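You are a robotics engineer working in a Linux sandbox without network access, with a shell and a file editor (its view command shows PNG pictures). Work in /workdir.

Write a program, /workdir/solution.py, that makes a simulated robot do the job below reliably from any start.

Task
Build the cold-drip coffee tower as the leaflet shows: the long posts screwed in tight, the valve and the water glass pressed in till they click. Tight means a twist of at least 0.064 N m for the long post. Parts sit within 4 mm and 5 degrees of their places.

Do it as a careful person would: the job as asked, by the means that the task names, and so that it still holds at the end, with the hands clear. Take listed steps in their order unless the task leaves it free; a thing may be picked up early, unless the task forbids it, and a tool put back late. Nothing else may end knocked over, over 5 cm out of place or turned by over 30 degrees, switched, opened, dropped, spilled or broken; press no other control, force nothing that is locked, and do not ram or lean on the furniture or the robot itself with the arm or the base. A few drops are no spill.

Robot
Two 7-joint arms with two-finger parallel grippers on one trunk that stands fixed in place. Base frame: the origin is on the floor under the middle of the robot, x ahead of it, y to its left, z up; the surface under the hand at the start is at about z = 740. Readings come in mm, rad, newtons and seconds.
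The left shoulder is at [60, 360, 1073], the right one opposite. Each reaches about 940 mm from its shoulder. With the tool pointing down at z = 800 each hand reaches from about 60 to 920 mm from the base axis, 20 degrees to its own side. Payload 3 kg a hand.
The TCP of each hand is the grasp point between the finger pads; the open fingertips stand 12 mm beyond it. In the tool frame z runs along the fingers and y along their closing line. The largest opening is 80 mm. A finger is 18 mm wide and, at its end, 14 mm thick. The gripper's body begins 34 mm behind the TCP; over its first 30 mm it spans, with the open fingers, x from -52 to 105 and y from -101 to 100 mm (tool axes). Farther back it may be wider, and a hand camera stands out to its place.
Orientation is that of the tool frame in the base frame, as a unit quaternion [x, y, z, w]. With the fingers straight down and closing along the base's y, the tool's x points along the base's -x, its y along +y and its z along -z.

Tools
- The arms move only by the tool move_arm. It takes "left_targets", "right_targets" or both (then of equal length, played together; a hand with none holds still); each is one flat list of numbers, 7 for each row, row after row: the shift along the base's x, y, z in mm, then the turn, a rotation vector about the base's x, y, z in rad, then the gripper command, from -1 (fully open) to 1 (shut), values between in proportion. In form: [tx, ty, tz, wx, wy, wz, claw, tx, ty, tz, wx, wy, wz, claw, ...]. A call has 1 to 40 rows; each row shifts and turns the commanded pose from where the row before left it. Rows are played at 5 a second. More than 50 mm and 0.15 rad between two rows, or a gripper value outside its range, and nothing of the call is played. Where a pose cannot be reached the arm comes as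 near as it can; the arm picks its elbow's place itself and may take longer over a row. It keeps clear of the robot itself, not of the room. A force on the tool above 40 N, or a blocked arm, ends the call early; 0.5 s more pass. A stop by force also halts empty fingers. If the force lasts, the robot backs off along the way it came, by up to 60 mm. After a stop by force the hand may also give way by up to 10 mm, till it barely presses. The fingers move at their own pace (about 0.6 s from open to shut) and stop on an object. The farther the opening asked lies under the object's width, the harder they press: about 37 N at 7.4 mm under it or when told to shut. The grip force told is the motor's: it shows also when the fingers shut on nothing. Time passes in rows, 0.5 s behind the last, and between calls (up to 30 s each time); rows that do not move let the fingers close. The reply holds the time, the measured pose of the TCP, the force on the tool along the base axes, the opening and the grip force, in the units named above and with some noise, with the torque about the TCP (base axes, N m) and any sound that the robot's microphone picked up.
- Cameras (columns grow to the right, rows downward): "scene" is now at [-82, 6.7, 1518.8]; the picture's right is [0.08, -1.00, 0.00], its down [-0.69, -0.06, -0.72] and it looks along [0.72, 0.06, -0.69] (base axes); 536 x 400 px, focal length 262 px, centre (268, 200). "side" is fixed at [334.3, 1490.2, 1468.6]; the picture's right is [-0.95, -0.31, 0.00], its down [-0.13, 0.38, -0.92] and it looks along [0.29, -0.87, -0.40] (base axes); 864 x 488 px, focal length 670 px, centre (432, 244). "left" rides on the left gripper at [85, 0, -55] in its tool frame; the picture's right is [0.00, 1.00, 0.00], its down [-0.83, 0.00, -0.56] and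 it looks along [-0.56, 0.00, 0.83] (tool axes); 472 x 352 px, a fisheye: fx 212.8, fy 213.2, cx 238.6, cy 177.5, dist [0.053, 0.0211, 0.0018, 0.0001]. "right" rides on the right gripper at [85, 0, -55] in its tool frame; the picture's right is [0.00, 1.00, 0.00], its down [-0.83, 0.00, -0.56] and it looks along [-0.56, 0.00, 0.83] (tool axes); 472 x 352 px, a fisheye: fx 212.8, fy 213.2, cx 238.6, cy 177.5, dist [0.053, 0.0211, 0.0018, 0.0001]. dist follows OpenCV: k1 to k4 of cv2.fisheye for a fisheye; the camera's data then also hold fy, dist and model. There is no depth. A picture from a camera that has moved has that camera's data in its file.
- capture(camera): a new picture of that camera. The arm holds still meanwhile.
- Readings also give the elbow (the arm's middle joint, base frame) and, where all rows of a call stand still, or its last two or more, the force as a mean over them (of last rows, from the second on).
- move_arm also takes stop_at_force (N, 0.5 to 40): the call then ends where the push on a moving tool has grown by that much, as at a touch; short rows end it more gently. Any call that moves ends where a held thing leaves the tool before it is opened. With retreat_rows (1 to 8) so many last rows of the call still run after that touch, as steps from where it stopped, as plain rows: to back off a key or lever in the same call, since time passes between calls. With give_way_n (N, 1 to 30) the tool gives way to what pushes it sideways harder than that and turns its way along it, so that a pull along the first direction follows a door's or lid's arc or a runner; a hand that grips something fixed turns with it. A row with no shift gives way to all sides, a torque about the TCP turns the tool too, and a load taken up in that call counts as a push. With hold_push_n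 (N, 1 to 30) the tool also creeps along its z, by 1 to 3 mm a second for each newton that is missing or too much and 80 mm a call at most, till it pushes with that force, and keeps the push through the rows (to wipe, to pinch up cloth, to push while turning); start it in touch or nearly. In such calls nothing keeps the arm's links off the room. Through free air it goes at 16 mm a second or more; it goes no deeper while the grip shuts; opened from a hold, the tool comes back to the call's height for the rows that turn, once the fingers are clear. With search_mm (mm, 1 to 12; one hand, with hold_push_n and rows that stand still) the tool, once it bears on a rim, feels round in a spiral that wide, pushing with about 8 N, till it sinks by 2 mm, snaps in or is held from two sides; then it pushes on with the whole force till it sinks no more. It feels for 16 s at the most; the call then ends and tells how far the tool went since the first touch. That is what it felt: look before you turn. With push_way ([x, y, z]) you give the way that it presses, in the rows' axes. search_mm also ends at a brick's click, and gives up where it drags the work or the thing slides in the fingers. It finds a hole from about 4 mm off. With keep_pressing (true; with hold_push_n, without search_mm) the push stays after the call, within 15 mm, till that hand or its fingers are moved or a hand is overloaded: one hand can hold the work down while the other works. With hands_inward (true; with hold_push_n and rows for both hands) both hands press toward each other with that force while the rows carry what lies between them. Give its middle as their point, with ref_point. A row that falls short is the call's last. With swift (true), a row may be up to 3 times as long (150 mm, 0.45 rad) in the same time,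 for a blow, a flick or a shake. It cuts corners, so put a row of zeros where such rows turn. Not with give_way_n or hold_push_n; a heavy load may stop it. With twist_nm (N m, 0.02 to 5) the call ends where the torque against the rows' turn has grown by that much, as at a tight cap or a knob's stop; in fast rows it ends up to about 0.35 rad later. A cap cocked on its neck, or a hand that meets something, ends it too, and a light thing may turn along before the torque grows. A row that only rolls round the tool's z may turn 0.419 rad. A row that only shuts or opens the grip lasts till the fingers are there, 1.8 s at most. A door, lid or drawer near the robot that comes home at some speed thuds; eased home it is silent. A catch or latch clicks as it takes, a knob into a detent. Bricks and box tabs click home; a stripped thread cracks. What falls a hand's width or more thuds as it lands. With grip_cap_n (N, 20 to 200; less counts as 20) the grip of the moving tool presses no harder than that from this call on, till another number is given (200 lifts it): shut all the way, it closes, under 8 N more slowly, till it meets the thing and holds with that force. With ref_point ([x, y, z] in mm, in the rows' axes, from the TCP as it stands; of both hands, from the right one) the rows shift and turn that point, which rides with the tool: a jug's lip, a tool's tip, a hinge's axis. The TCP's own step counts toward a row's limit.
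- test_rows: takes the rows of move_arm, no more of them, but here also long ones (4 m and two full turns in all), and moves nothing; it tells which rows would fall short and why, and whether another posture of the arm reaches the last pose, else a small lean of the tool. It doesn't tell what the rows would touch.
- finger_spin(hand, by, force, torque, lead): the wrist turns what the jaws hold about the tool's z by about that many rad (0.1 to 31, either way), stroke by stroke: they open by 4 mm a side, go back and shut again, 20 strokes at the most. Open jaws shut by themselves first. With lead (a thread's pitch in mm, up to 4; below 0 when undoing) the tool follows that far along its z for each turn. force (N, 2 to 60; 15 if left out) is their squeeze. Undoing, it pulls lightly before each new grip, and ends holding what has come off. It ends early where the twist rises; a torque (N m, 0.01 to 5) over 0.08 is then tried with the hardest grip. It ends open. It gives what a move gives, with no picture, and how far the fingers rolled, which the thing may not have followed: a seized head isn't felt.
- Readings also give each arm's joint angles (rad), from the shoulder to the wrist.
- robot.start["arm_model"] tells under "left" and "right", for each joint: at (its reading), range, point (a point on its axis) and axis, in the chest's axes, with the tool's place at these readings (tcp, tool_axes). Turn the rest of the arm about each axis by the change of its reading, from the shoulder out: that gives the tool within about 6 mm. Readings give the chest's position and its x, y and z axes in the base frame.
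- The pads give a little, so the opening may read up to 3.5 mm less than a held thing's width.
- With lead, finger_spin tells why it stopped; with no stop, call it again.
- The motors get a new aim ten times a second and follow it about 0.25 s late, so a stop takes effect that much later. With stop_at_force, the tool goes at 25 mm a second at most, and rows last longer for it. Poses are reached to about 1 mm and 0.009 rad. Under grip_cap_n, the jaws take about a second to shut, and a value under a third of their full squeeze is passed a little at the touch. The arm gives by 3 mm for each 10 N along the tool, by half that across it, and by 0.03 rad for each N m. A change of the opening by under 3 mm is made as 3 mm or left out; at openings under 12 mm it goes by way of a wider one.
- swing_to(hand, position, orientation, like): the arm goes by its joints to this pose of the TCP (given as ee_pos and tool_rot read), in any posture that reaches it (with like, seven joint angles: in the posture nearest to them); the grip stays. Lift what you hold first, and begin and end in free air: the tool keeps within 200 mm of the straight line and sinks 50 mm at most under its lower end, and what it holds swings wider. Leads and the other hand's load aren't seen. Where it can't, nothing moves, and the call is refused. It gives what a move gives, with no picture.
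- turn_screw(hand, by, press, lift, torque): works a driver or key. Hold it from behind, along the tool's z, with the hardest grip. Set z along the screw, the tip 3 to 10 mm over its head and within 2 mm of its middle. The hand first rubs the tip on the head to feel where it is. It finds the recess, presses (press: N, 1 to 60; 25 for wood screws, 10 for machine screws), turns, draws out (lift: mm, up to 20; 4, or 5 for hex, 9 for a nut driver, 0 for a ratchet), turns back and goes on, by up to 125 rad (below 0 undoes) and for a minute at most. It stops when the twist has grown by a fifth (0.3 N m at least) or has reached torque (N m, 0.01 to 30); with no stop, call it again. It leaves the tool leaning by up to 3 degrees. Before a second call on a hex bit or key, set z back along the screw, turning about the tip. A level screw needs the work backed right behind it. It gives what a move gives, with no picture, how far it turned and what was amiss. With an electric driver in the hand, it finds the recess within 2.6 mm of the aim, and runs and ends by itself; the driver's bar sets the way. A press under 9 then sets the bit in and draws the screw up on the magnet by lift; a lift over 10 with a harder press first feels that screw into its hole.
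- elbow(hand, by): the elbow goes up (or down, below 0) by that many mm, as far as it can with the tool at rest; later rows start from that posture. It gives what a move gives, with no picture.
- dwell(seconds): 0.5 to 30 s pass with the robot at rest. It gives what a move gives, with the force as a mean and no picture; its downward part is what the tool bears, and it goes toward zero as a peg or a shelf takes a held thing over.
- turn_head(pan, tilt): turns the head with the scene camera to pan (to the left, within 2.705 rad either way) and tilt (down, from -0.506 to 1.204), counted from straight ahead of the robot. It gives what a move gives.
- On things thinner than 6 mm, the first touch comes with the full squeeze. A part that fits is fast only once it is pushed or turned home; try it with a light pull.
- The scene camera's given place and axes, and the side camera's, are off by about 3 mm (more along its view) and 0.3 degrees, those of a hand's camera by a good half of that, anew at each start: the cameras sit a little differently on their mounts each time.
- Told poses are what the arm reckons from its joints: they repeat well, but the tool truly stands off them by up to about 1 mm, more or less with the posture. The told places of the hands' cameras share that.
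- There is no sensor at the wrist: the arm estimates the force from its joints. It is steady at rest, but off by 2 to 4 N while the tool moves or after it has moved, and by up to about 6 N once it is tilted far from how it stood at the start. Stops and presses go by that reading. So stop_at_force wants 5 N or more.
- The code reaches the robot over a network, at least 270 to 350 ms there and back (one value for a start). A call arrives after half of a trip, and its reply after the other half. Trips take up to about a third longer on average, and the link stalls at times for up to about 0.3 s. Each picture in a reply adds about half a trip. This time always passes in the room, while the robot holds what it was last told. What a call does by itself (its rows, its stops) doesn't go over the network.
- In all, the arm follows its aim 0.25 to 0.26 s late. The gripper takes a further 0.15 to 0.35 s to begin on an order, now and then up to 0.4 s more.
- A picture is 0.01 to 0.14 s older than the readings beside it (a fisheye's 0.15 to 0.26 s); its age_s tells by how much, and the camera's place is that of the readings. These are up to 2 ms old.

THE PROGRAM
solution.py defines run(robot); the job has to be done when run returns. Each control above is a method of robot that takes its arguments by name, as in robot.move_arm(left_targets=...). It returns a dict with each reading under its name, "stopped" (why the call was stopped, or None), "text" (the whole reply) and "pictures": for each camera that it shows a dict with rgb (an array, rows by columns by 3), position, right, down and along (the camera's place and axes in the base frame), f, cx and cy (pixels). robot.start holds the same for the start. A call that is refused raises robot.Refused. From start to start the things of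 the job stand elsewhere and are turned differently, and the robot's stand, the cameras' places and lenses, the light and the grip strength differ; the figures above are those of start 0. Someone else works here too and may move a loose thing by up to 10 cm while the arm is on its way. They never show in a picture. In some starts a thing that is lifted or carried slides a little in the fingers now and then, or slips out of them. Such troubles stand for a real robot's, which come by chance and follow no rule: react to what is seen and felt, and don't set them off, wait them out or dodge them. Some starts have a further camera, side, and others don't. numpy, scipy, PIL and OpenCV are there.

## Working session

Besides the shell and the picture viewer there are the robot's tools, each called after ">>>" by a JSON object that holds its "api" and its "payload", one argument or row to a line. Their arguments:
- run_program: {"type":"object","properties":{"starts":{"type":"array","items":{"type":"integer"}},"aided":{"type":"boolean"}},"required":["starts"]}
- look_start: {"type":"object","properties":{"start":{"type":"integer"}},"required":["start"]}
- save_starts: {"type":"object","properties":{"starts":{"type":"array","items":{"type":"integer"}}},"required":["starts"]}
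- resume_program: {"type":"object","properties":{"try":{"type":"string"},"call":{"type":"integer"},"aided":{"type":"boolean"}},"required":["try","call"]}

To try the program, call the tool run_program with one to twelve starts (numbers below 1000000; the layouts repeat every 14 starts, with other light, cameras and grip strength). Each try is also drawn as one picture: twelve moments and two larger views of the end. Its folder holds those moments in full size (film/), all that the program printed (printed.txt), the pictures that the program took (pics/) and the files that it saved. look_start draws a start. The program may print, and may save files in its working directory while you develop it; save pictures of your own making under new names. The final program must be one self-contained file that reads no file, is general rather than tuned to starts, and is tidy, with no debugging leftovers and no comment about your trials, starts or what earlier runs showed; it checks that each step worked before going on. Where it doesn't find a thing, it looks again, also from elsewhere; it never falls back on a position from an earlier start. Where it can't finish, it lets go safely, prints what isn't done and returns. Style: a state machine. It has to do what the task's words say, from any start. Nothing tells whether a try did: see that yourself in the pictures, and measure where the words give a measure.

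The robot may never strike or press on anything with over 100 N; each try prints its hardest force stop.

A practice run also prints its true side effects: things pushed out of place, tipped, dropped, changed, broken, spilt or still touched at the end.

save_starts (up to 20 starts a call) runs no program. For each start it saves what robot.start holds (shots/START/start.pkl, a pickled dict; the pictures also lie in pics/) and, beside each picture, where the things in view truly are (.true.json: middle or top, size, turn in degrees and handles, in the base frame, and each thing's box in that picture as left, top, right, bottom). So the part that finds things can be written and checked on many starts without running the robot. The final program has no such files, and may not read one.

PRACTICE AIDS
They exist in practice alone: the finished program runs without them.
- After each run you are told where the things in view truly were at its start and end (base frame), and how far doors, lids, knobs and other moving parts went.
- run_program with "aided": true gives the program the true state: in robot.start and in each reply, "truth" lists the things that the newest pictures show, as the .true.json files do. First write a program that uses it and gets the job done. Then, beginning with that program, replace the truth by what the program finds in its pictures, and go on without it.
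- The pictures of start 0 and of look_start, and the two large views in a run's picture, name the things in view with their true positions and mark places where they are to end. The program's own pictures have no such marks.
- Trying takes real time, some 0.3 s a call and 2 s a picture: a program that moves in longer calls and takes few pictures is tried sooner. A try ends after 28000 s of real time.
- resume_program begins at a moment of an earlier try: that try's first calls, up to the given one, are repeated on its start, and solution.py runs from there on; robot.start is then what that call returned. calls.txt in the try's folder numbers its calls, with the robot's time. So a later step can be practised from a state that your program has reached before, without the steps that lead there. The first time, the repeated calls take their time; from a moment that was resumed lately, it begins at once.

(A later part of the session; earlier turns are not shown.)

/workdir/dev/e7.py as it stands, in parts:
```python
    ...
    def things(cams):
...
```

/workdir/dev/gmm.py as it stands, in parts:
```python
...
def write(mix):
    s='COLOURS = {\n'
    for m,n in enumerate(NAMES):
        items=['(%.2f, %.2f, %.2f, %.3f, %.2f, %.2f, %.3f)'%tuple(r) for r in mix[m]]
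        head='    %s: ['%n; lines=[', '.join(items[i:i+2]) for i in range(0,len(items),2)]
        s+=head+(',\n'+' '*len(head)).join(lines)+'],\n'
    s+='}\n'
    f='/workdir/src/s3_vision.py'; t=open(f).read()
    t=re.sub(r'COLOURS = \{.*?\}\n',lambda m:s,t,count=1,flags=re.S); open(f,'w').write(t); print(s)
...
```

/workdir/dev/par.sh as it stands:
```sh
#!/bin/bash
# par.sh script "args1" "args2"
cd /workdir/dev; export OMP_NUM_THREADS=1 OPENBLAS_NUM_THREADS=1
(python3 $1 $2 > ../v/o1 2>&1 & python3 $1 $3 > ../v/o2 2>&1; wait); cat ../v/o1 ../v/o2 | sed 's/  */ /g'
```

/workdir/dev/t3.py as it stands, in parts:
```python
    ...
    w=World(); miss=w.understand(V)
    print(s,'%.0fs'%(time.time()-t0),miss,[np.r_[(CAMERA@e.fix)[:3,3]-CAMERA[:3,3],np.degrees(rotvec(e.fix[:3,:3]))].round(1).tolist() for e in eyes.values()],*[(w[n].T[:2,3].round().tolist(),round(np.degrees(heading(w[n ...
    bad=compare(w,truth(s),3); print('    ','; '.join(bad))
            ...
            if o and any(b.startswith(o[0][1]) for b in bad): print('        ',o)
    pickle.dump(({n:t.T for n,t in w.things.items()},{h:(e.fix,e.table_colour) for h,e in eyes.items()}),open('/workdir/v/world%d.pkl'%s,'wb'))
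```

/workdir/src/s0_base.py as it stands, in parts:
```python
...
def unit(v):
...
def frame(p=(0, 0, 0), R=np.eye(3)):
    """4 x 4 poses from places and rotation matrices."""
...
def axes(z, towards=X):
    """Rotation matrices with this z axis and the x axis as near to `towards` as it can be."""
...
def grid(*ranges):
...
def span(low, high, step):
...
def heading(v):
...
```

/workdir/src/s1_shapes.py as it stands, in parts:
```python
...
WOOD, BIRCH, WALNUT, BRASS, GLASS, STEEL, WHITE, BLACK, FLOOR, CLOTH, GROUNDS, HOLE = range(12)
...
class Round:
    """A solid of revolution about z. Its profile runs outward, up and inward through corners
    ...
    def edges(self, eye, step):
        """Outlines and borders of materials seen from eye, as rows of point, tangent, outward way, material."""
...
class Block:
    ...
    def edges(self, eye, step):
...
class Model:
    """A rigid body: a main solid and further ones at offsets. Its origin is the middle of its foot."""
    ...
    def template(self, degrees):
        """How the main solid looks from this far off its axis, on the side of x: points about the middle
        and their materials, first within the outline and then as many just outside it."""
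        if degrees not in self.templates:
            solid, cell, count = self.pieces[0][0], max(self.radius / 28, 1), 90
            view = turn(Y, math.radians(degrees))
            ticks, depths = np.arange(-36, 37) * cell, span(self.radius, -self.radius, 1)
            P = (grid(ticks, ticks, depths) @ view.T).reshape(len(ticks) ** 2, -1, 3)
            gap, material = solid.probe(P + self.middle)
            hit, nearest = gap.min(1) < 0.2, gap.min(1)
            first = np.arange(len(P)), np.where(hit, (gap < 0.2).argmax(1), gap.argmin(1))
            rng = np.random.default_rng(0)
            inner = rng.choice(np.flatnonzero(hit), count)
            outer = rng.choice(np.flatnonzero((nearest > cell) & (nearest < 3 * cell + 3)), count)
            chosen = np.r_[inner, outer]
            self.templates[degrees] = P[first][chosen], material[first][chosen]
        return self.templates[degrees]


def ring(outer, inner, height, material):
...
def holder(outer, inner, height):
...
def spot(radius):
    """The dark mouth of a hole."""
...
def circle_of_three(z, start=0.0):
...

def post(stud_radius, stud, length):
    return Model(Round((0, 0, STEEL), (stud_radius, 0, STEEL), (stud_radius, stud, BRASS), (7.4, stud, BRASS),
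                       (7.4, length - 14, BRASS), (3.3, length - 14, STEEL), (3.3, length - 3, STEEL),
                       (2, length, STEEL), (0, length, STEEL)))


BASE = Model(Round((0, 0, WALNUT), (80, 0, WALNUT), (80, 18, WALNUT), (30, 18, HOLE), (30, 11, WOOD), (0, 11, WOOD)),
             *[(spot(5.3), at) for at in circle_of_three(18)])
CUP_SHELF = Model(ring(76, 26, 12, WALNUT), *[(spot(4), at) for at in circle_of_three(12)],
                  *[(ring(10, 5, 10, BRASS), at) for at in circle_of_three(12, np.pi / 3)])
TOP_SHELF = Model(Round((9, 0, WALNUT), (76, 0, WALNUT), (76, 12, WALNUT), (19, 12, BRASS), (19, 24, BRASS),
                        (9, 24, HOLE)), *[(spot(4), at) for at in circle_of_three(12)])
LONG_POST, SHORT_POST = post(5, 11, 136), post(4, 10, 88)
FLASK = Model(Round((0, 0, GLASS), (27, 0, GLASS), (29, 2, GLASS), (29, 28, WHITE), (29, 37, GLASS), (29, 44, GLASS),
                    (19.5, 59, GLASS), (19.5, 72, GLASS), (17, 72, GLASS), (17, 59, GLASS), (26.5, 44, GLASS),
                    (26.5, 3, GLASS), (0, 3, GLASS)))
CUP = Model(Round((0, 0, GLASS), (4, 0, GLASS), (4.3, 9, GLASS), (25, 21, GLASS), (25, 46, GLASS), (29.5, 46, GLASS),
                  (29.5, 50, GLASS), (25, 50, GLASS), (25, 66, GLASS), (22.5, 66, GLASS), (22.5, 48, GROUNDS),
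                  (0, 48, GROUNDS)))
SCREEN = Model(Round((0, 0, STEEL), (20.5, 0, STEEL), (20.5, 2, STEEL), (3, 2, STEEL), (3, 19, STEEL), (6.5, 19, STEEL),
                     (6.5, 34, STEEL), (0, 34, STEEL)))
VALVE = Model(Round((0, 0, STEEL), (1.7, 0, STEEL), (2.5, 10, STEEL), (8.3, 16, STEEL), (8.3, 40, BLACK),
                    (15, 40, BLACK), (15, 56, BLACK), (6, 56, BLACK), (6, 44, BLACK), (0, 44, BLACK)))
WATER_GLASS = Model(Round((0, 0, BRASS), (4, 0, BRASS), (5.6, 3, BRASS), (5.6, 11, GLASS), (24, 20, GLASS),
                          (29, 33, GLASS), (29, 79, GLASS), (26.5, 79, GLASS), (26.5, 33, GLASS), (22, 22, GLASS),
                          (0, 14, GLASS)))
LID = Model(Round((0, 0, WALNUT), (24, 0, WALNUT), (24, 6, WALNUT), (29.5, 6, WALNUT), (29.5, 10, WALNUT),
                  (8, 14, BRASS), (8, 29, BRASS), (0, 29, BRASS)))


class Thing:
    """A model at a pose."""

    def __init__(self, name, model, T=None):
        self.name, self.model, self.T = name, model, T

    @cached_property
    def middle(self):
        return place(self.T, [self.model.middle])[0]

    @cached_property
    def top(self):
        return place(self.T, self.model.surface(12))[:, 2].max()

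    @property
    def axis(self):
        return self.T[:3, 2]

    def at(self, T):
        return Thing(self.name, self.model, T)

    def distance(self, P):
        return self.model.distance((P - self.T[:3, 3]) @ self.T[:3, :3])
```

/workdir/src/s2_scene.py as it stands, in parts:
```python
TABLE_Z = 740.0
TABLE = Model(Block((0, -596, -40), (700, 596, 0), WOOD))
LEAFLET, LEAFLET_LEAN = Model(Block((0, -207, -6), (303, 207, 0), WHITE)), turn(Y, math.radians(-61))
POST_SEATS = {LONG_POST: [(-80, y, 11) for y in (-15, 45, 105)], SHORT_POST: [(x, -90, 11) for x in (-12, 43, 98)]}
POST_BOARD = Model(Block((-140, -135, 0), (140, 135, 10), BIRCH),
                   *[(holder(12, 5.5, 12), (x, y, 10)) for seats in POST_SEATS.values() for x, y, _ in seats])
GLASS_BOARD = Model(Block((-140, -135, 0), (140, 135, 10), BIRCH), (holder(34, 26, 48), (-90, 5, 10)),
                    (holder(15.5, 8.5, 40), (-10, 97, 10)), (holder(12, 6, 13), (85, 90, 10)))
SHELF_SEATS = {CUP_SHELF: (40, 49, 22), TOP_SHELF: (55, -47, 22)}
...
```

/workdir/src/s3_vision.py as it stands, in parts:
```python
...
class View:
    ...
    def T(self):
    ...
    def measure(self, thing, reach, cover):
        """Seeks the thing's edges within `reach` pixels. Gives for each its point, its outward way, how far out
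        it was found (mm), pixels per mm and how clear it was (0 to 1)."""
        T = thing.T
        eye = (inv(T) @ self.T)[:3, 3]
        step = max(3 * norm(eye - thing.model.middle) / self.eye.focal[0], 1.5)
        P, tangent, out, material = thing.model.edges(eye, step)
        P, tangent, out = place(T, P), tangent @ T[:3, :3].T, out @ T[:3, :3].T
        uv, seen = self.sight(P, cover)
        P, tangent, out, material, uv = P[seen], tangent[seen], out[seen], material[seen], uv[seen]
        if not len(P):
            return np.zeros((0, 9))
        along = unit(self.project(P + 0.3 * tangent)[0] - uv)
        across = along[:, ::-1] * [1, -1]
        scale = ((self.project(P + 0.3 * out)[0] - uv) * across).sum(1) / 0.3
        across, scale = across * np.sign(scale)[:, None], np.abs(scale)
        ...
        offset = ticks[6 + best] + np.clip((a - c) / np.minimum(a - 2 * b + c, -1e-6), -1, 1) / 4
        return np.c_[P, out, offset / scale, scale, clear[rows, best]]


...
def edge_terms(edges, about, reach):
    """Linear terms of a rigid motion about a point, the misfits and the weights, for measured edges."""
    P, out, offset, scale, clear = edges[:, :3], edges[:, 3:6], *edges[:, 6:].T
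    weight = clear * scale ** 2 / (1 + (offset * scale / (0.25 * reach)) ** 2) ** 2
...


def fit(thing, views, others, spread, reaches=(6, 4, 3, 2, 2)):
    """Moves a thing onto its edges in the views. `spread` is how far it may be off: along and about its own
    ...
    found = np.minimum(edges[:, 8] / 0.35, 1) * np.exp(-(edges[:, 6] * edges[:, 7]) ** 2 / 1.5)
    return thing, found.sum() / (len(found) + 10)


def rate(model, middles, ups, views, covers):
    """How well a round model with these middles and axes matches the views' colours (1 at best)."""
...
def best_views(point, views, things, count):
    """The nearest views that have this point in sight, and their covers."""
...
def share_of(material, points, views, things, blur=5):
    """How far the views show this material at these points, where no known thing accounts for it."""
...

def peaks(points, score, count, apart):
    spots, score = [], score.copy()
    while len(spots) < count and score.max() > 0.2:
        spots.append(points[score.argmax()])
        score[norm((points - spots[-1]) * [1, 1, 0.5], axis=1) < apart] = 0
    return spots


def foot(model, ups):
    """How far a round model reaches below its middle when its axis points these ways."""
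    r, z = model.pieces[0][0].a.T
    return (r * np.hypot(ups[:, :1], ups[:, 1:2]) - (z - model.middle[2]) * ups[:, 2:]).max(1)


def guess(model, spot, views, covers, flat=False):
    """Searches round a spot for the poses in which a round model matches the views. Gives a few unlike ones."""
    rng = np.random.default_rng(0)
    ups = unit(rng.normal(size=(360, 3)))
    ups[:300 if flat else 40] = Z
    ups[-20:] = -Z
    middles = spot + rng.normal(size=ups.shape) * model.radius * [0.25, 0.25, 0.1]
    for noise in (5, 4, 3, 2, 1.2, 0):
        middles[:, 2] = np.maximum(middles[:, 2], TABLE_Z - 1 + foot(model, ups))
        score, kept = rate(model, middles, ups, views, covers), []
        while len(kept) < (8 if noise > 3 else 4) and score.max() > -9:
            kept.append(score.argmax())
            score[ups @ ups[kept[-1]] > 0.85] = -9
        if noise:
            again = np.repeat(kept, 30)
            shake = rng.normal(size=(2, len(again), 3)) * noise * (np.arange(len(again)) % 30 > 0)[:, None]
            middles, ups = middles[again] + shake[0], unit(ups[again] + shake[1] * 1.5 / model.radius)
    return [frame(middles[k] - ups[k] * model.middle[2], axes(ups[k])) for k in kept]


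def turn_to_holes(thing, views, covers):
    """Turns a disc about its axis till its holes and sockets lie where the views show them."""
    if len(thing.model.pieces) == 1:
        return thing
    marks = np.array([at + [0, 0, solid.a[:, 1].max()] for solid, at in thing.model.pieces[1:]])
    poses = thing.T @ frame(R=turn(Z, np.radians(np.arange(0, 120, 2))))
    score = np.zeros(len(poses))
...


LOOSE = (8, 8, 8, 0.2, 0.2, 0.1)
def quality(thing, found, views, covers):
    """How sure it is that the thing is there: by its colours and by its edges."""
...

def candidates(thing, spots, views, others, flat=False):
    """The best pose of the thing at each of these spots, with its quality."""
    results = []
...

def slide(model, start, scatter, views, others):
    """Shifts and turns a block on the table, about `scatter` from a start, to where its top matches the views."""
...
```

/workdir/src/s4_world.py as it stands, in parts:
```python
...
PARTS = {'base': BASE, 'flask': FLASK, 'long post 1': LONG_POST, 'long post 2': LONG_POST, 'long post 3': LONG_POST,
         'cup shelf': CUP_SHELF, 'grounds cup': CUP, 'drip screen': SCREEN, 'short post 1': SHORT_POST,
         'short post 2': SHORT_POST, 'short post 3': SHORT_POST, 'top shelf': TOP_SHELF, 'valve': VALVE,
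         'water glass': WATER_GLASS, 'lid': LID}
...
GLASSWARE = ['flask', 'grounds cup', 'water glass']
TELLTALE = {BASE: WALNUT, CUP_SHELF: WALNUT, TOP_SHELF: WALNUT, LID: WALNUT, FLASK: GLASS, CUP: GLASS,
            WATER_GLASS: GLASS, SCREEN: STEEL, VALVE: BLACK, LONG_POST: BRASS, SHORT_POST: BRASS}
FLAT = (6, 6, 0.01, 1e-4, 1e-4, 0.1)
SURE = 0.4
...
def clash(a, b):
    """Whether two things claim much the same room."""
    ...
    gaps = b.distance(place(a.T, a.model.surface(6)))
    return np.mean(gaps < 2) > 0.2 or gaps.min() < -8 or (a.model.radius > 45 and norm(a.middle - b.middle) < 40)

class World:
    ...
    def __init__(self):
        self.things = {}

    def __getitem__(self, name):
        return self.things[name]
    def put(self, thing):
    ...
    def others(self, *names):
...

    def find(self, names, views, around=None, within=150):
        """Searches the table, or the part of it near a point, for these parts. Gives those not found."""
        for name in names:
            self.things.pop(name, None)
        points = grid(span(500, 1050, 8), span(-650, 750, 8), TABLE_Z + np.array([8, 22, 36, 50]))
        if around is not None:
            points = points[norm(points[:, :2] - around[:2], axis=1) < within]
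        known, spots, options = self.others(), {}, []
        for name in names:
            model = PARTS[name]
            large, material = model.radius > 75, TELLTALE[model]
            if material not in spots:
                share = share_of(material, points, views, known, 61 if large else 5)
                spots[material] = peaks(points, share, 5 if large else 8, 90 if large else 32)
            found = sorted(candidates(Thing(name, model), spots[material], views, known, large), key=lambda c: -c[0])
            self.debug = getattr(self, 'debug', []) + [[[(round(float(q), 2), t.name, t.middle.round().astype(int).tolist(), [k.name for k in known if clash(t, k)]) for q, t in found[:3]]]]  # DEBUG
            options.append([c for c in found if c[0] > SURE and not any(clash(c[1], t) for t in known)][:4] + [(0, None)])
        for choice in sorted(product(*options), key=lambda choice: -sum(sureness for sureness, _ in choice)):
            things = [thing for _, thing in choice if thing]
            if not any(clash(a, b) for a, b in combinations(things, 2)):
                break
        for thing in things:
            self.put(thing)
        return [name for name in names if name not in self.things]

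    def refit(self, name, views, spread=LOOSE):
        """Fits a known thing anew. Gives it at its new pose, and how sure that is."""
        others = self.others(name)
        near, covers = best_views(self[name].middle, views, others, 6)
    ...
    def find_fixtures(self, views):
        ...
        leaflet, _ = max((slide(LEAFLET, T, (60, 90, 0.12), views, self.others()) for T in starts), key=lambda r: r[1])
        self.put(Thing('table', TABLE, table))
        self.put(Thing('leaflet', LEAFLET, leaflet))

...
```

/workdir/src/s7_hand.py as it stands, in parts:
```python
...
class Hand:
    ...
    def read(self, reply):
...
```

```bash
cd /workdir; python3 - <<'EOF'
f='/workdir/src/s1_shapes.py'; t=open(f).read()
a=t.index("def post(stud_radius"); b=t.index("class Thing")
t=t[:a]+'''def post(stud_radius, stud, length):
    return Model(Round((0, 0, STEEL), (stud_radius, 0, STEEL), (stud_radius, stud, BRASS), (7.2, stud, BRASS),
                       (7.2, length - 13.4, BRASS), (3.35, length - 13.4, STEEL), (3.35, length - 3, STEEL),
                       (2.1, length, STEEL), (0, length, STEEL)))


BASE = Model(Round((0, 0, WALNUT), (80, 0, WALNUT), (80, 18.1, WALNUT), (30.2, 18.1, HOLE), (30.2, 11.2, WOOD),
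                   (0, 11.2, WOOD)), *[(spot(4.95), at) for at in circle_of_three(18.1)])
CUP_SHELF = Model(ring(75.7, 26.05, 11.2, WALNUT), *[(spot(3.9), at) for at in circle_of_three(11.2)],
                  *[(ring(9.9, 4.7, 10.6, BRASS), at) for at in circle_of_three(11.2, np.pi / 3)])
TOP_SHELF = Model(Round((8.7, 0, WALNUT), (75.7, 0, WALNUT), (75.7, 11.2, WALNUT), (19, 11.2, BRASS), (19, 24.1, BRASS),
                        (8.7, 24.1, HOLE)), *[(spot(4), at) for at in circle_of_three(11.2)])
LONG_POST, SHORT_POST = post(5, 11.2, 136), post(4, 10, 88)
FLASK = Model(Round((0, 0, GLASS), (26, 0, GLASS), (29, 2.5, GLASS), (29, 28.9, WHITE), (29, 37.5, GLASS),
                    (29, 44.3, GLASS), (19.8, 59, GLASS), (19.8, 72.1, GLASS), (17.1, 72.1, GLASS), (17.1, 59, GLASS),
                    (26.5, 44, GLASS), (26.5, 4, GLASS), (0, 4, GLASS)))
CUP = Model(Round((0, 0, GLASS), (4.1, 0, GLASS), (4.3, 9, GLASS), (25, 20.6, GLASS), (25, 46.1, GLASS),
                  (29.4, 46.1, GLASS), (29.4, 50.1, GLASS), (25, 50.1, GLASS), (25, 66, GLASS), (22.3, 66, GLASS),
                  (22.3, 49.2, GROUNDS), (0, 49.2, GROUNDS)))
SCREEN = Model(Round((0, 0, STEEL), (20.4, 0, STEEL), (20.4, 2.8, STEEL), (3, 2.8, STEEL), (3, 19.3, STEEL),
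                     (6.45, 19.3, STEEL), (6.45, 34, STEEL), (0, 34, STEEL)))
VALVE = Model(Round((0, 0, STEEL), (1.7, 0, STEEL), (2.5, 10, STEEL), (8.3, 15.5, STEEL), (8.3, 40, BLACK),
                    (14.8, 40, BLACK), (14.8, 55.8, BLACK), (5.8, 55.8, BLACK), (5.8, 44, BLACK), (0, 44, BLACK)))
WATER_GLASS = Model(Round((0, 0, BRASS), (3.7, 0, BRASS), (5.6, 3, BRASS), (5.6, 10.9, GLASS), (24, 19.7, GLASS),
                          (29, 32.4, GLASS), (29, 79, GLASS), (26.5, 79, GLASS), (26.5, 33, GLASS), (22, 22, GLASS),
                          (0, 14, GLASS)))
LID = Model(Round((0, 0, WALNUT), (23.8, 0, WALNUT), (23.8, 6.7, WALNUT), (29.4, 6.7, WALNUT), (29.4, 11.2, WALNUT),
                  (8, 14.2, BRASS), (8, 29, BRASS), (0, 29, BRASS)))


'''+t[b:]
open(f,'w').write(t)
f='/workdir/src/s2_scene.py'; t=open(f).read()
t=t.replace("(-80, y, 11)","(-80, y, 11.5)").replace("(x, -90, 11)","(x, -90, 11.5)").replace("holder(12, 5.5, 12)","holder(12, 5.5, 12.5)").replace("holder(34, 26, 48)","holder(33.3, 25.8, 48.2)").replace("holder(12, 6, 13)","holder(12.4, 6.2, 12.7)")
open(f,'w').write(t)
f='/workdir/src/s4_world.py'; t=open(f).read()
t=t.replace('''TELLTALE = {BASE: WALNUT, CUP_SHELF: WALNUT, TOP_SHELF: WALNUT, LID: WALNUT, FLASK: GLASS, CUP: GLASS,
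            WATER_GLASS: GLASS, SCREEN: STEEL, VALVE: BLACK, LONG_POST: BRASS, SHORT_POST: BRASS}''',
'''TELLTALES = {BASE: [WALNUT], CUP_SHELF: [WALNUT], TOP_SHELF: [WALNUT], LID: [WALNUT], FLASK: [GLASS],
             CUP: [GLASS, GROUNDS], WATER_GLASS: [GLASS], SCREEN: [STEEL], VALVE: [BLACK], LONG_POST: [BRASS],
             SHORT_POST: [BRASS]}''')
t=t.replace("    return np.mean(gaps < 2) > 0.2 or gaps.min() < -8 or (a.model.radius > 45 and norm(a.middle - b.middle) < 40)",
"    alike = a.model.radius > 0.6 * b.model.radius and norm(a.middle - b.middle) < 0.55 * a.model.radius\n    return alike or np.mean(gaps < -2) > 0.1 or gaps.min() < -8")
t=t.replace("np.array([8, 22, 36, 50])","np.array([8, 22, 36, 50, 62])")
t=t.replace('''            large, material = model.radius > 75, TELLTALE[model]
            if material not in spots:
                share = share_of(material, points, views, known, 61 if large else 5)
                spots[material] = peaks(points, share, 5 if large else 8, 90 if large else 32)
            found = sorted(candidates(Thing(name, model), spots[material], views, known, large), key=lambda c: -c[0])
''','''            large = model.radius > 75
            for material in set(TELLTALES[model]) - set(spots):
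                share = share_of(material, points, views, known, 61 if large else 5)
                spots[material] = peaks(points, share, 6 if material == GLASS else 4, 90 if large else 45)
            likely = [spot for material in TELLTALES[model] for spot in spots[material]]
            found = sorted(candidates(Thing(name, model), likely, views, known, large), key=lambda c: -c[0])
''')
t=t.replace("        self.things = {}\n\n    def __getitem__","        self.things, self.table = {}, None\n\n    def __getitem__")
t=t.replace("        self.put(Thing('table', TABLE, table))\n","        self.table = Thing('table', TABLE, table)\n")
open(f,'w').write(t)
f='/workdir/dev/t3.py'; t=open(f).read()
t=t.replace("*[(w[n].T[:2,3].round().tolist(),round(np.degrees(heading(w[n].T[:3,0])))) for n in('table','leaflet') if n in w.things]","*[(x.T[:2,3].round().tolist(),round(np.degrees(heading(x.T[:3,0])))) for x in(w.table,w['leaflet'])],' '.join('%.2f/%.2f'%(g[0][0][0],max([0]+[o[0] for o in g[0] if norm(np.array(o[2])-g[0][0][2])>25])) for g in w.debug if g[0])")
t=t.replace("for n,t in w.things.items()}","for n,t in list(w.things.items())+[('table',w.table)]}")
open(f,'w').write(t)
EOF
cd dev; ./par.sh dims.py "009_start2 009_start3 009_start5 008_start1 003_start0" "009_start6 009_start7 008_start9 008_start10 008_start6"; ./par.sh train.py "0 1 2 3 4 5 6" "7 8 9 10 11 12 13"; python3 gmm.py >/dev/null; ./par.sh t3.py "0 1 2 3 4 5 6" "7 8 9 10 11 12 13"
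```

```text
0 38s [] [[2.0, -0.9, -3.0, 0.0, -0.1, 0.0], [-0.9, -0.3, -1.9, -0.1, -0.1, 0.0]] ([551.0, 118.0], 0) ([992.0, 418.0], -1) 0.61/0.49 0.56/0.53 0.63/0.52 0.68/0.62 0.68/0.54 0.56/0.52 0.66/0.30 0.64/0.33 0.68/0.33
 water glass [-20.1 -7.9 23.5] +94
 [(0.56, 'water glass', [763, -16, 794], []), (0.52, 'water glass', [640, -34, 789], []), (0.4, 'water glass', [639, -183, 800], ['glass board'])]
1 32s [] [[-0.9, 0.3, -3.8, -0.0, 0.0, 0.1], [-1.7, -0.3, 1.2, -0.1, -0.1, -0.0]] ([551.0, 71.0], 0) ([975.0, 375.0], -9) 0.66/0.55 0.66/0.63 0.72/0.59 0.70/0.56 0.72/0.55 0.67/0.53 0.66/0.28 0.68/0.36 0.75/0.35
 
2 33s [] [[-0.4, -0.7, -1.4, -0.2, -0.0, -0.1], [-1.9, 1.6, 1.9, -0.1, 0.0, -0.1]] ([601.0, 21.0], 0) ([1046.0, 316.0], 8) 0.58/0.46 0.54/0.52 0.63/0.49 0.66/0.49 0.64/0.49 0.63/0.49 0.50/0.28 0.58/0.33 0.76/0.35
 valve [-1.1 -1.6 2.3] +1
 [(0.5, 'valve', [898, -226, 764], []), (0.28, 'valve', [837, 374, 761], ['post board'])]
3 33s [] [[-0.8, 0.5, -0.2, 0.0, 0.1, 0.1], [-0.3, 0.6, -0.6, 0.0, 0.0, 0.0]] ([552.0, 118.0], 0) ([969.0, 416.0], 5) 0.68/0.50 0.63/0.55 0.68/0.53 0.70/0.47 0.73/0.00 0.68/0.51 0.62/0.24 0.67/0.30 0.63/0.35
 
4 33s [] [[-1.1, 0.8, -0.8, -0.3, 0.0, 0.1], [0.1, 1.2, 0.2, -0.1, 0.1, 0.2]] ([552.0, 72.0], 0) ([983.0, 375.0], 9) 0.59/0.54 0.59/0.55 0.61/0.52 0.71/0.48 0.69/0.57 0.70/0.55 0.57/0.29 0.66/0.38 0.66/0.44
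 
5 33s [] [[1.2, 1.2, -3.2, -0.0, 0.1, 0.0], [-1.0, -0.5, 2.2, -0.0, -0.1, 0.0]] ([551.0, 24.0], 0) ([931.0, 305.0], 1) 0.65/0.47 0.60/0.53 0.54/0.54 0.63/0.48 0.62/0.49 0.57/0.47 0.45/0.17 0.60/0.31 0.73/0.35
 valve [2.7 2.2 0.6] +3
 [(0.45, 'valve', [831, -233, 763], []), (0.17, 'valve', [833, 399, 761], ['cup shelf', 'post board']), (0.16, 'valve', [959, 322, 790], [])]
6 31s ['valve'] [[0.1, 0.4, 0.4, -0.0, 0.1, -0.1], [-0.1, -1.3, -0.5, -0.1, 0.1, -0.2]] ([551.0, 72.0], 0) ([1007.0, 365.0], 0) 0.66/0.49 0.62/0.58 0.69/0.49 0.68/0.46 0.65/0.49 0.71/0.54 0.36/0.24 0.62/0.34 0.70/0.36
 valve MISSING
 [(0.36, 'valve', [626, -79, 773], []), (0.24, 'valve', [775, 423, 770], ['post board']), (0.22, 'valve', [1019, 440, 779], [])]
7 40s [] [[-0.3, 0.3, -1.1, -0.0, 0.1, -0.1], [0.2, -1.6, -0.4, 0.0, -0.1, 0.0]] ([551.0, 71.0], 0) ([986.0, 343.0], -3) 0.61/0.46 0.56/0.56 0.67/0.49 0.71/0.47 0.72/0.00 0.69/0.53 0.65/0.32 0.64/0.37 0.57/0.37
 
8 29s [] [[-2.1, 0.4, -1.2, -0.1, -0.0, -0.1], [-0.5, -0.7, -0.3, -0.1, -0.0, 0.0]] ([551.0, 23.0], 0) ([983.0, 341.0], 0) 0.63/0.46 0.62/0.56 0.58/0.58 0.69/0.47 0.63/0.52 0.53/0.53 0.65/0.35 0.64/0.36 0.72/0.40
 water glass [ 2.1 1.9 -1.7] -28
 [(0.53, 'water glass', [672, -202, 793], []), (0.53, 'water glass', [917, -230, 777], []), (0.47, 'water glass', [672, -203, 776], [])]
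9 34s ['grounds cup'] [[1.6, 1.3, -3.2, -0.1, 0.1, 0.2], [0.2, 1.1, -2.8, -0.1, 0.0, 0.0]] ([551.0, 69.0], 0) ([998.0, 325.0], 11) 0.63/0.49 0.65/0.52 0.57/0.52 0.66/0.46 0.51/0.45 0.66/0.00 0.61/0.29 0.63/0.50 0.73/0.39
 grounds cup MISSING
 [(0.51, 'grounds cup', [662, -148, 805], []), (0.46, 'grounds cup', [655, -149, 790], []), (0.45, 'grounds cup', [855, -109, 782], [])]
10 35s [] [[-1.4, -0.8, -1.1, -0.1, 0.0, -0.1], [-3.2, 0.4, 2.7, -0.2, 0.1, -0.0]] ([551.0, 69.0], 0) ([932.0, 336.0], 10) 0.55/0.54 0.56/0.50 0.64/0.45 0.64/0.44 0.47/0.45 0.69/0.48 0.55/0.27 0.62/0.32 0.78/0.36
 grounds cup [-11.1 7.1 13.2] +67
 [(0.47, 'grounds cup', [653, -87, 778], []), (0.45, 'grounds cup', [635, -80, 773], []), (0.45, 'grounds cup', [560, -218, 779], [])]
11 32s [] [[-1.9, -1.3, 2.4, -0.0, 0.0, -0.0], [-1.0, 2.5, 1.5, -0.0, 0.0, 0.1]] ([551.0, 22.0], 0) ([994.0, 303.0], -9) 0.63/0.42 0.56/0.51 0.56/0.49 0.67/0.47 0.64/0.00 0.73/0.52 0.62/0.24 0.61/0.30 0.66/0.35
 drip screen [-1.2 -0.3 2.1] +3
 [(0.61, 'drip screen', [679, -492, 759], []), (0.3, 'drip screen', [1013, 447, 773], []), (0.23, 'drip screen', [747, -334, 756], ['glass board'])]
12 32s [] [[0.8, 0.6, -1.9, -0.0, 0.0, 0.0], [0.3, 1.8, -2.2, -0.1, 0.0, -0.1]] ([550.0, 67.0], 0) ([971.0, 348.0], 4) 0.63/0.49 0.61/0.58 0.72/0.55 0.66/0.52 0.56/0.48 0.69/0.52 0.63/0.26 0.64/0.36 0.75/0.35
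 grounds cup [-0.2 -2.8 5.6] +11
 [(0.56, 'grounds cup', [644, -133, 801], []), (0.52, 'grounds cup', [642, -131, 799], []), (0.48, 'grounds cup', [887, -136, 783], [])]
13 33s [] [[-1.7, 1.1, -0.9, -0.1, 0.0, 0.0], [-1.4, 1.1, 2.8, -0.0, 0.1, -0.0]] ([601.0, 72.0], 0) ([1020.0, 352.0], 12) 0.58/0.51 0.58/0.52 0.62/0.50 0.67/0.53 0.72/0.53 0.68/0.51 0.55/0.28 0.67/0.28 0.76/0.38
 valve [1. 0. 1.8] +5
 [(0.55, 'valve', [699, -71, 753], []), (0.28, 'valve', [793, 423, 769], ['post board'])]
```

```bash
cd /workdir; python3 - <<'EOF'
f='/workdir/src/s3_vision.py'; t=open(f).read()
a=t.index("def peaks("); b=t.index("def turn_to_holes")
t=t[:a]+'''def peaks(points, score, count, apart):
    spots, score = [], score.copy()
    while len(spots) < count and score.max() > 0.15:
        spots.append(points[score.argmax()])
        score[norm((points - spots[-1])[:, :2], axis=1) < apart] = 0
    return spots


def foot(model, ups):
    """How far a round model reaches below its middle when its axis points these ways."""
    r, z = model.pieces[0][0].a.T
    return (r * np.hypot(ups[:, :1], ups[:, 1:2]) - (z - model.middle[2]) * ups[:, 2:]).max(1)


def climb(model, middles, ups, views, covers):
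    """Improves guesses at a round model's middle and axis by the views' colours. Gives the best unlike poses."""
    rng = np.random.default_rng(0)
    for noise, count in ((5, 12), (4, 9), (3, 7), (2, 5), (1.2, 4), (0, 3)):
        middles[:, 2] = np.maximum(middles[:, 2], TABLE_Z - 1 + foot(model, ups))
        score, kept = rate(model, middles, ups, views, covers), []
        least = score.max() - 0.12 - 0.05 * noise
        while len(kept) < count and score.max() > least:
            kept.append(score.argmax())
            score[(ups @ ups[kept[-1]] > 0.88) & (norm(middles - middles[kept[-1]], axis=1) < 0.5 * model.radius)] = -9
        again = np.repeat(kept, 30 if noise else 1)
        shake = rng.normal(size=(2, len(again), 3)) * noise * (np.arange(len(again)) % 30 > 0)[:, None]
        middles, ups = middles[again] + shake[0], unit(ups[again] + shake[1] * 1.5 / model.radius)
    return frame(middles - ups * model.middle[2], axes(ups))


def guesses(model, spot):
    """Middles and axes for a round model that stands or lies near a spot."""
    rng, large = np.random.default_rng(0), model.radius > 75
    ups = unit(rng.normal(size=(400 if large else 1000, 3)))
    ups[:300 if large else 120], ups[-40:] = Z, -Z
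    middles = spot + model.radius * (0.25 * rng.normal(size=ups.shape) + 0.3 * ups * rng.normal(size=(len(ups), 1)))
    middles[:, 2] = TABLE_Z + foot(model, ups) + rng.choice([0, 0, 5, 10, 10, 22, 22 if large else 2, 34], len(ups))
    return middles, ups


'''+t[b:]
a=t.index("def candidates("); b=t.index("def slide(")
t=t[:a]+'''def best_pose(thing, middles, ups, views, others):
    """The thing in the pose that suits the views best, starting from these guesses, and how sure that is."""
    near, covers = best_views(middles.mean(0), views, others, 6)
    poses = climb(thing.model, middles, ups, near, covers) if near else []
    fitted = [fit(turn_to_holes(thing.at(T), near, covers), near, others, LOOSE) for T in poses]
    return max([(t, quality(t, found, near, covers)) for t, found in fitted] + [(thing, 0)], key=lambda pair: pair[1])


'''+t[b:]
t=t.replace("and how clear it was (0 to 1).","how clear it was (0 to 1) and its material.").replace("pixels per mm how clear","pixels per mm, how clear")
t=t.replace("np.zeros((0, 9))","np.zeros((0, 10))").replace("scale, clear[rows, best]]","scale, clear[rows, best], material]").replace("*edges[:, 6:].T","*edges[:, 6:9].T")
t=t.replace('''    return thing, found.sum() / (len(found) + 10)
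''','''    weight = (np.bincount(edges[:, 9].astype(int)) + 10.0)[edges[:, 9].astype(int)] ** -0.5
    return thing, found @ weight / (weight.sum() + 1)
''')
open(f,'w').write(t)
f='/workdir/src/s1_shapes.py'; t=open(f).read()
t=t.replace('''            inner = rng.choice(np.flatnonzero(hit), count)
''','''            shown = material[first][hit]
            rarity = np.bincount(shown)[shown] ** -0.4
            inner = rng.choice(np.flatnonzero(hit), count, p=rarity / rarity.sum())
''')
open(f,'w').write(t)
f='/workdir/src/s4_world.py'; t=open(f).read()
a=t.index("    def find(self"); b=t.index("    def refit(")
t=t[:a]+'''    def find(self, names, views, around=None, within=150):
        """Searches the table, or the part of it near a point, for parts that may be taken for each other.
        Gives the names of those not found."""
        for name in names:
            self.things.pop(name, None)
        points = grid(span(480, 1050, 8), span(-650, 750, 8), TABLE_Z + np.array([8, 20, 32, 46, 60]))
        if around is not None:
            points = points[norm(points[:, :2] - around[:2], axis=1) < within]
        known, spots, options = self.others(), {}, []
        for name in names:
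            model = PARTS[name]
            for material in set(TELLTALES[model]) - set(spots):
                share = share_of(material, points, views, known, 61 if model.radius > 75 else 5)
                spots[material] = peaks(points, share, len(names) + 2, 1.3 * model.radius)
            found = [best_pose(Thing(name, model), *guesses(model, spot), views, known)
                     for material in TELLTALES[model] for spot in spots[material][:None if material != GROUNDS else 2]]
            self.debug = getattr(self, 'debug', []) + [[[(round(float(q), 2), t.name, t.middle.round().astype(int).tolist(), [k.name for k in known if clash(t, k)]) for t, q in sorted(found, key=lambda c: -c[1])[:3] if q]]]  # DEBUG
            options.append([(thing, sureness) for thing, sureness in found
                            if sureness > SURE and not any(clash(thing, other) for other in known)] + [(None, 0)])
        for choice in sorted(product(*options), key=lambda choice: -sum(sureness for _, sureness in choice)):
            things = [thing for thing, _ in choice if thing]
            if not any(clash(a, b) for a, b in combinations(things, 2)):
                break
        for thing in things:
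            self.put(thing)
        return [name for name in names if name not in self.things]

'''+t[b:]
open(f,'w').write(t)
EOF
cd dev; sed -i "s/print(s,'%.0fs'%(time.time()-t0),miss,.*' '.join('%.2f/print(s,'%.0fs'%(time.time()-t0),miss,' '.join('%.2f/" t3.py; ./par.sh t3.py "0 1 2 3 4 5 6" "7 8 9 10 11 12 13" | grep -v '^ *$'
```

```text
0 43s [] 0.61/0.47 0.62/0.51 0.63/0.43 0.67/0.56 0.67/0.54 0.68/0.47 0.64/0.31 0.64/0.32 0.66/0.31
1 32s [] 0.63/0.55 0.62/0.55 0.70/0.53 0.67/0.53 0.71/0.50 0.65/0.44 0.64/0.36 0.67/0.31 0.73/0.32
2 32s [] 0.54/0.51 0.54/0.49 0.61/0.50 0.67/0.47 0.62/0.49 0.62/0.38 0.51/0.32 0.54/0.32 0.72/0.39
 drip screen [-0.6 4.3 -0.8] -13; short post 3 [ 2.3 -4. 0.6] +1; valve [ 1.1 -0.4 1. ] -4
 [(0.51, 'valve', [900, -224, 763], []), (0.32, 'valve', [839, 382, 757], []), (0.31, 'valve', [841, 381, 755], ['post board'])]
 [(0.54, 'drip screen', [737, -432, 763], []), (0.32, 'drip screen', [808, -343, 758], []), (0.28, 'drip screen', [796, 423, 757], [])]
3 32s [] 0.68/0.48 0.61/0.54 0.67/0.55 0.71/0.53 0.70/0.44 0.67/0.46 0.62/0.34 0.66/0.28 0.57/0.32
4 31s [] 0.57/0.47 0.56/0.50 0.59/0.47 0.69/0.50 0.68/0.53 0.68/0.48 0.58/0.31 0.65/0.40 0.65/0.39
5 34s [] 0.60/0.41 0.60/0.50 0.52/0.50 0.61/0.43 0.59/0.51 0.57/0.45 0.52/0.37 0.59/0.29 0.70/0.34
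6 32s [] 0.64/0.47 0.63/0.52 0.67/0.53 0.68/0.45 0.63/0.48 0.71/0.46 0.63/0.32 0.61/0.32 0.68/0.41
7 40s ['lid'] 0.57/0.45 0.56/0.51 0.65/0.43 0.71/0.45 0.71/0.49 0.68/0.46 0.65/0.34 0.63/0.31 0.36/0.36
 lid MISSING
 [(0.36, 'lid', [777, 96, 756], ['base']), (0.36, 'lid', [764, 39, 753], ['base']), (0.32, 'lid', [695, 36, 755], ['base'])]
8 32s [] 0.61/0.49 0.63/0.52 0.56/0.55 0.67/0.47 0.60/0.51 0.65/0.48 0.65/0.43 0.61/0.38 0.70/0.33
9 33s [] 0.61/0.44 0.61/0.47 0.56/0.54 0.65/0.46 0.60/0.50 0.64/0.41 0.60/0.31 0.61/0.36 0.69/0.33
10 33s [] 0.58/0.54 0.50/0.50 0.62/0.47 0.63/0.50 0.62/0.47 0.69/0.43 0.55/0.36 0.61/0.30 0.74/0.42
11 32s [] 0.60/0.47 0.53/0.51 0.54/0.49 0.65/0.44 0.64/0.48 0.72/0.47 0.63/0.35 0.63/0.23 0.65/0.35
12 32s [] 0.61/0.47 0.59/0.55 0.71/0.45 0.64/0.51 0.60/0.49 0.69/0.45 0.63/0.38 0.63/0.35 0.73/0.29
13 31s [] 0.56/0.46 0.56/0.48 0.60/0.50 0.68/0.54 0.70/0.00 0.64/0.45 0.55/0.31 0.66/0.27 0.73/0.40
 valve [0.8 0.1 1.8] +4
 [(0.55, 'valve', [699, -71, 753], []), (0.31, 'valve', [804, 422, 752], ['post board']), (0.2, 'valve', [988, -351, 782], [])]
```

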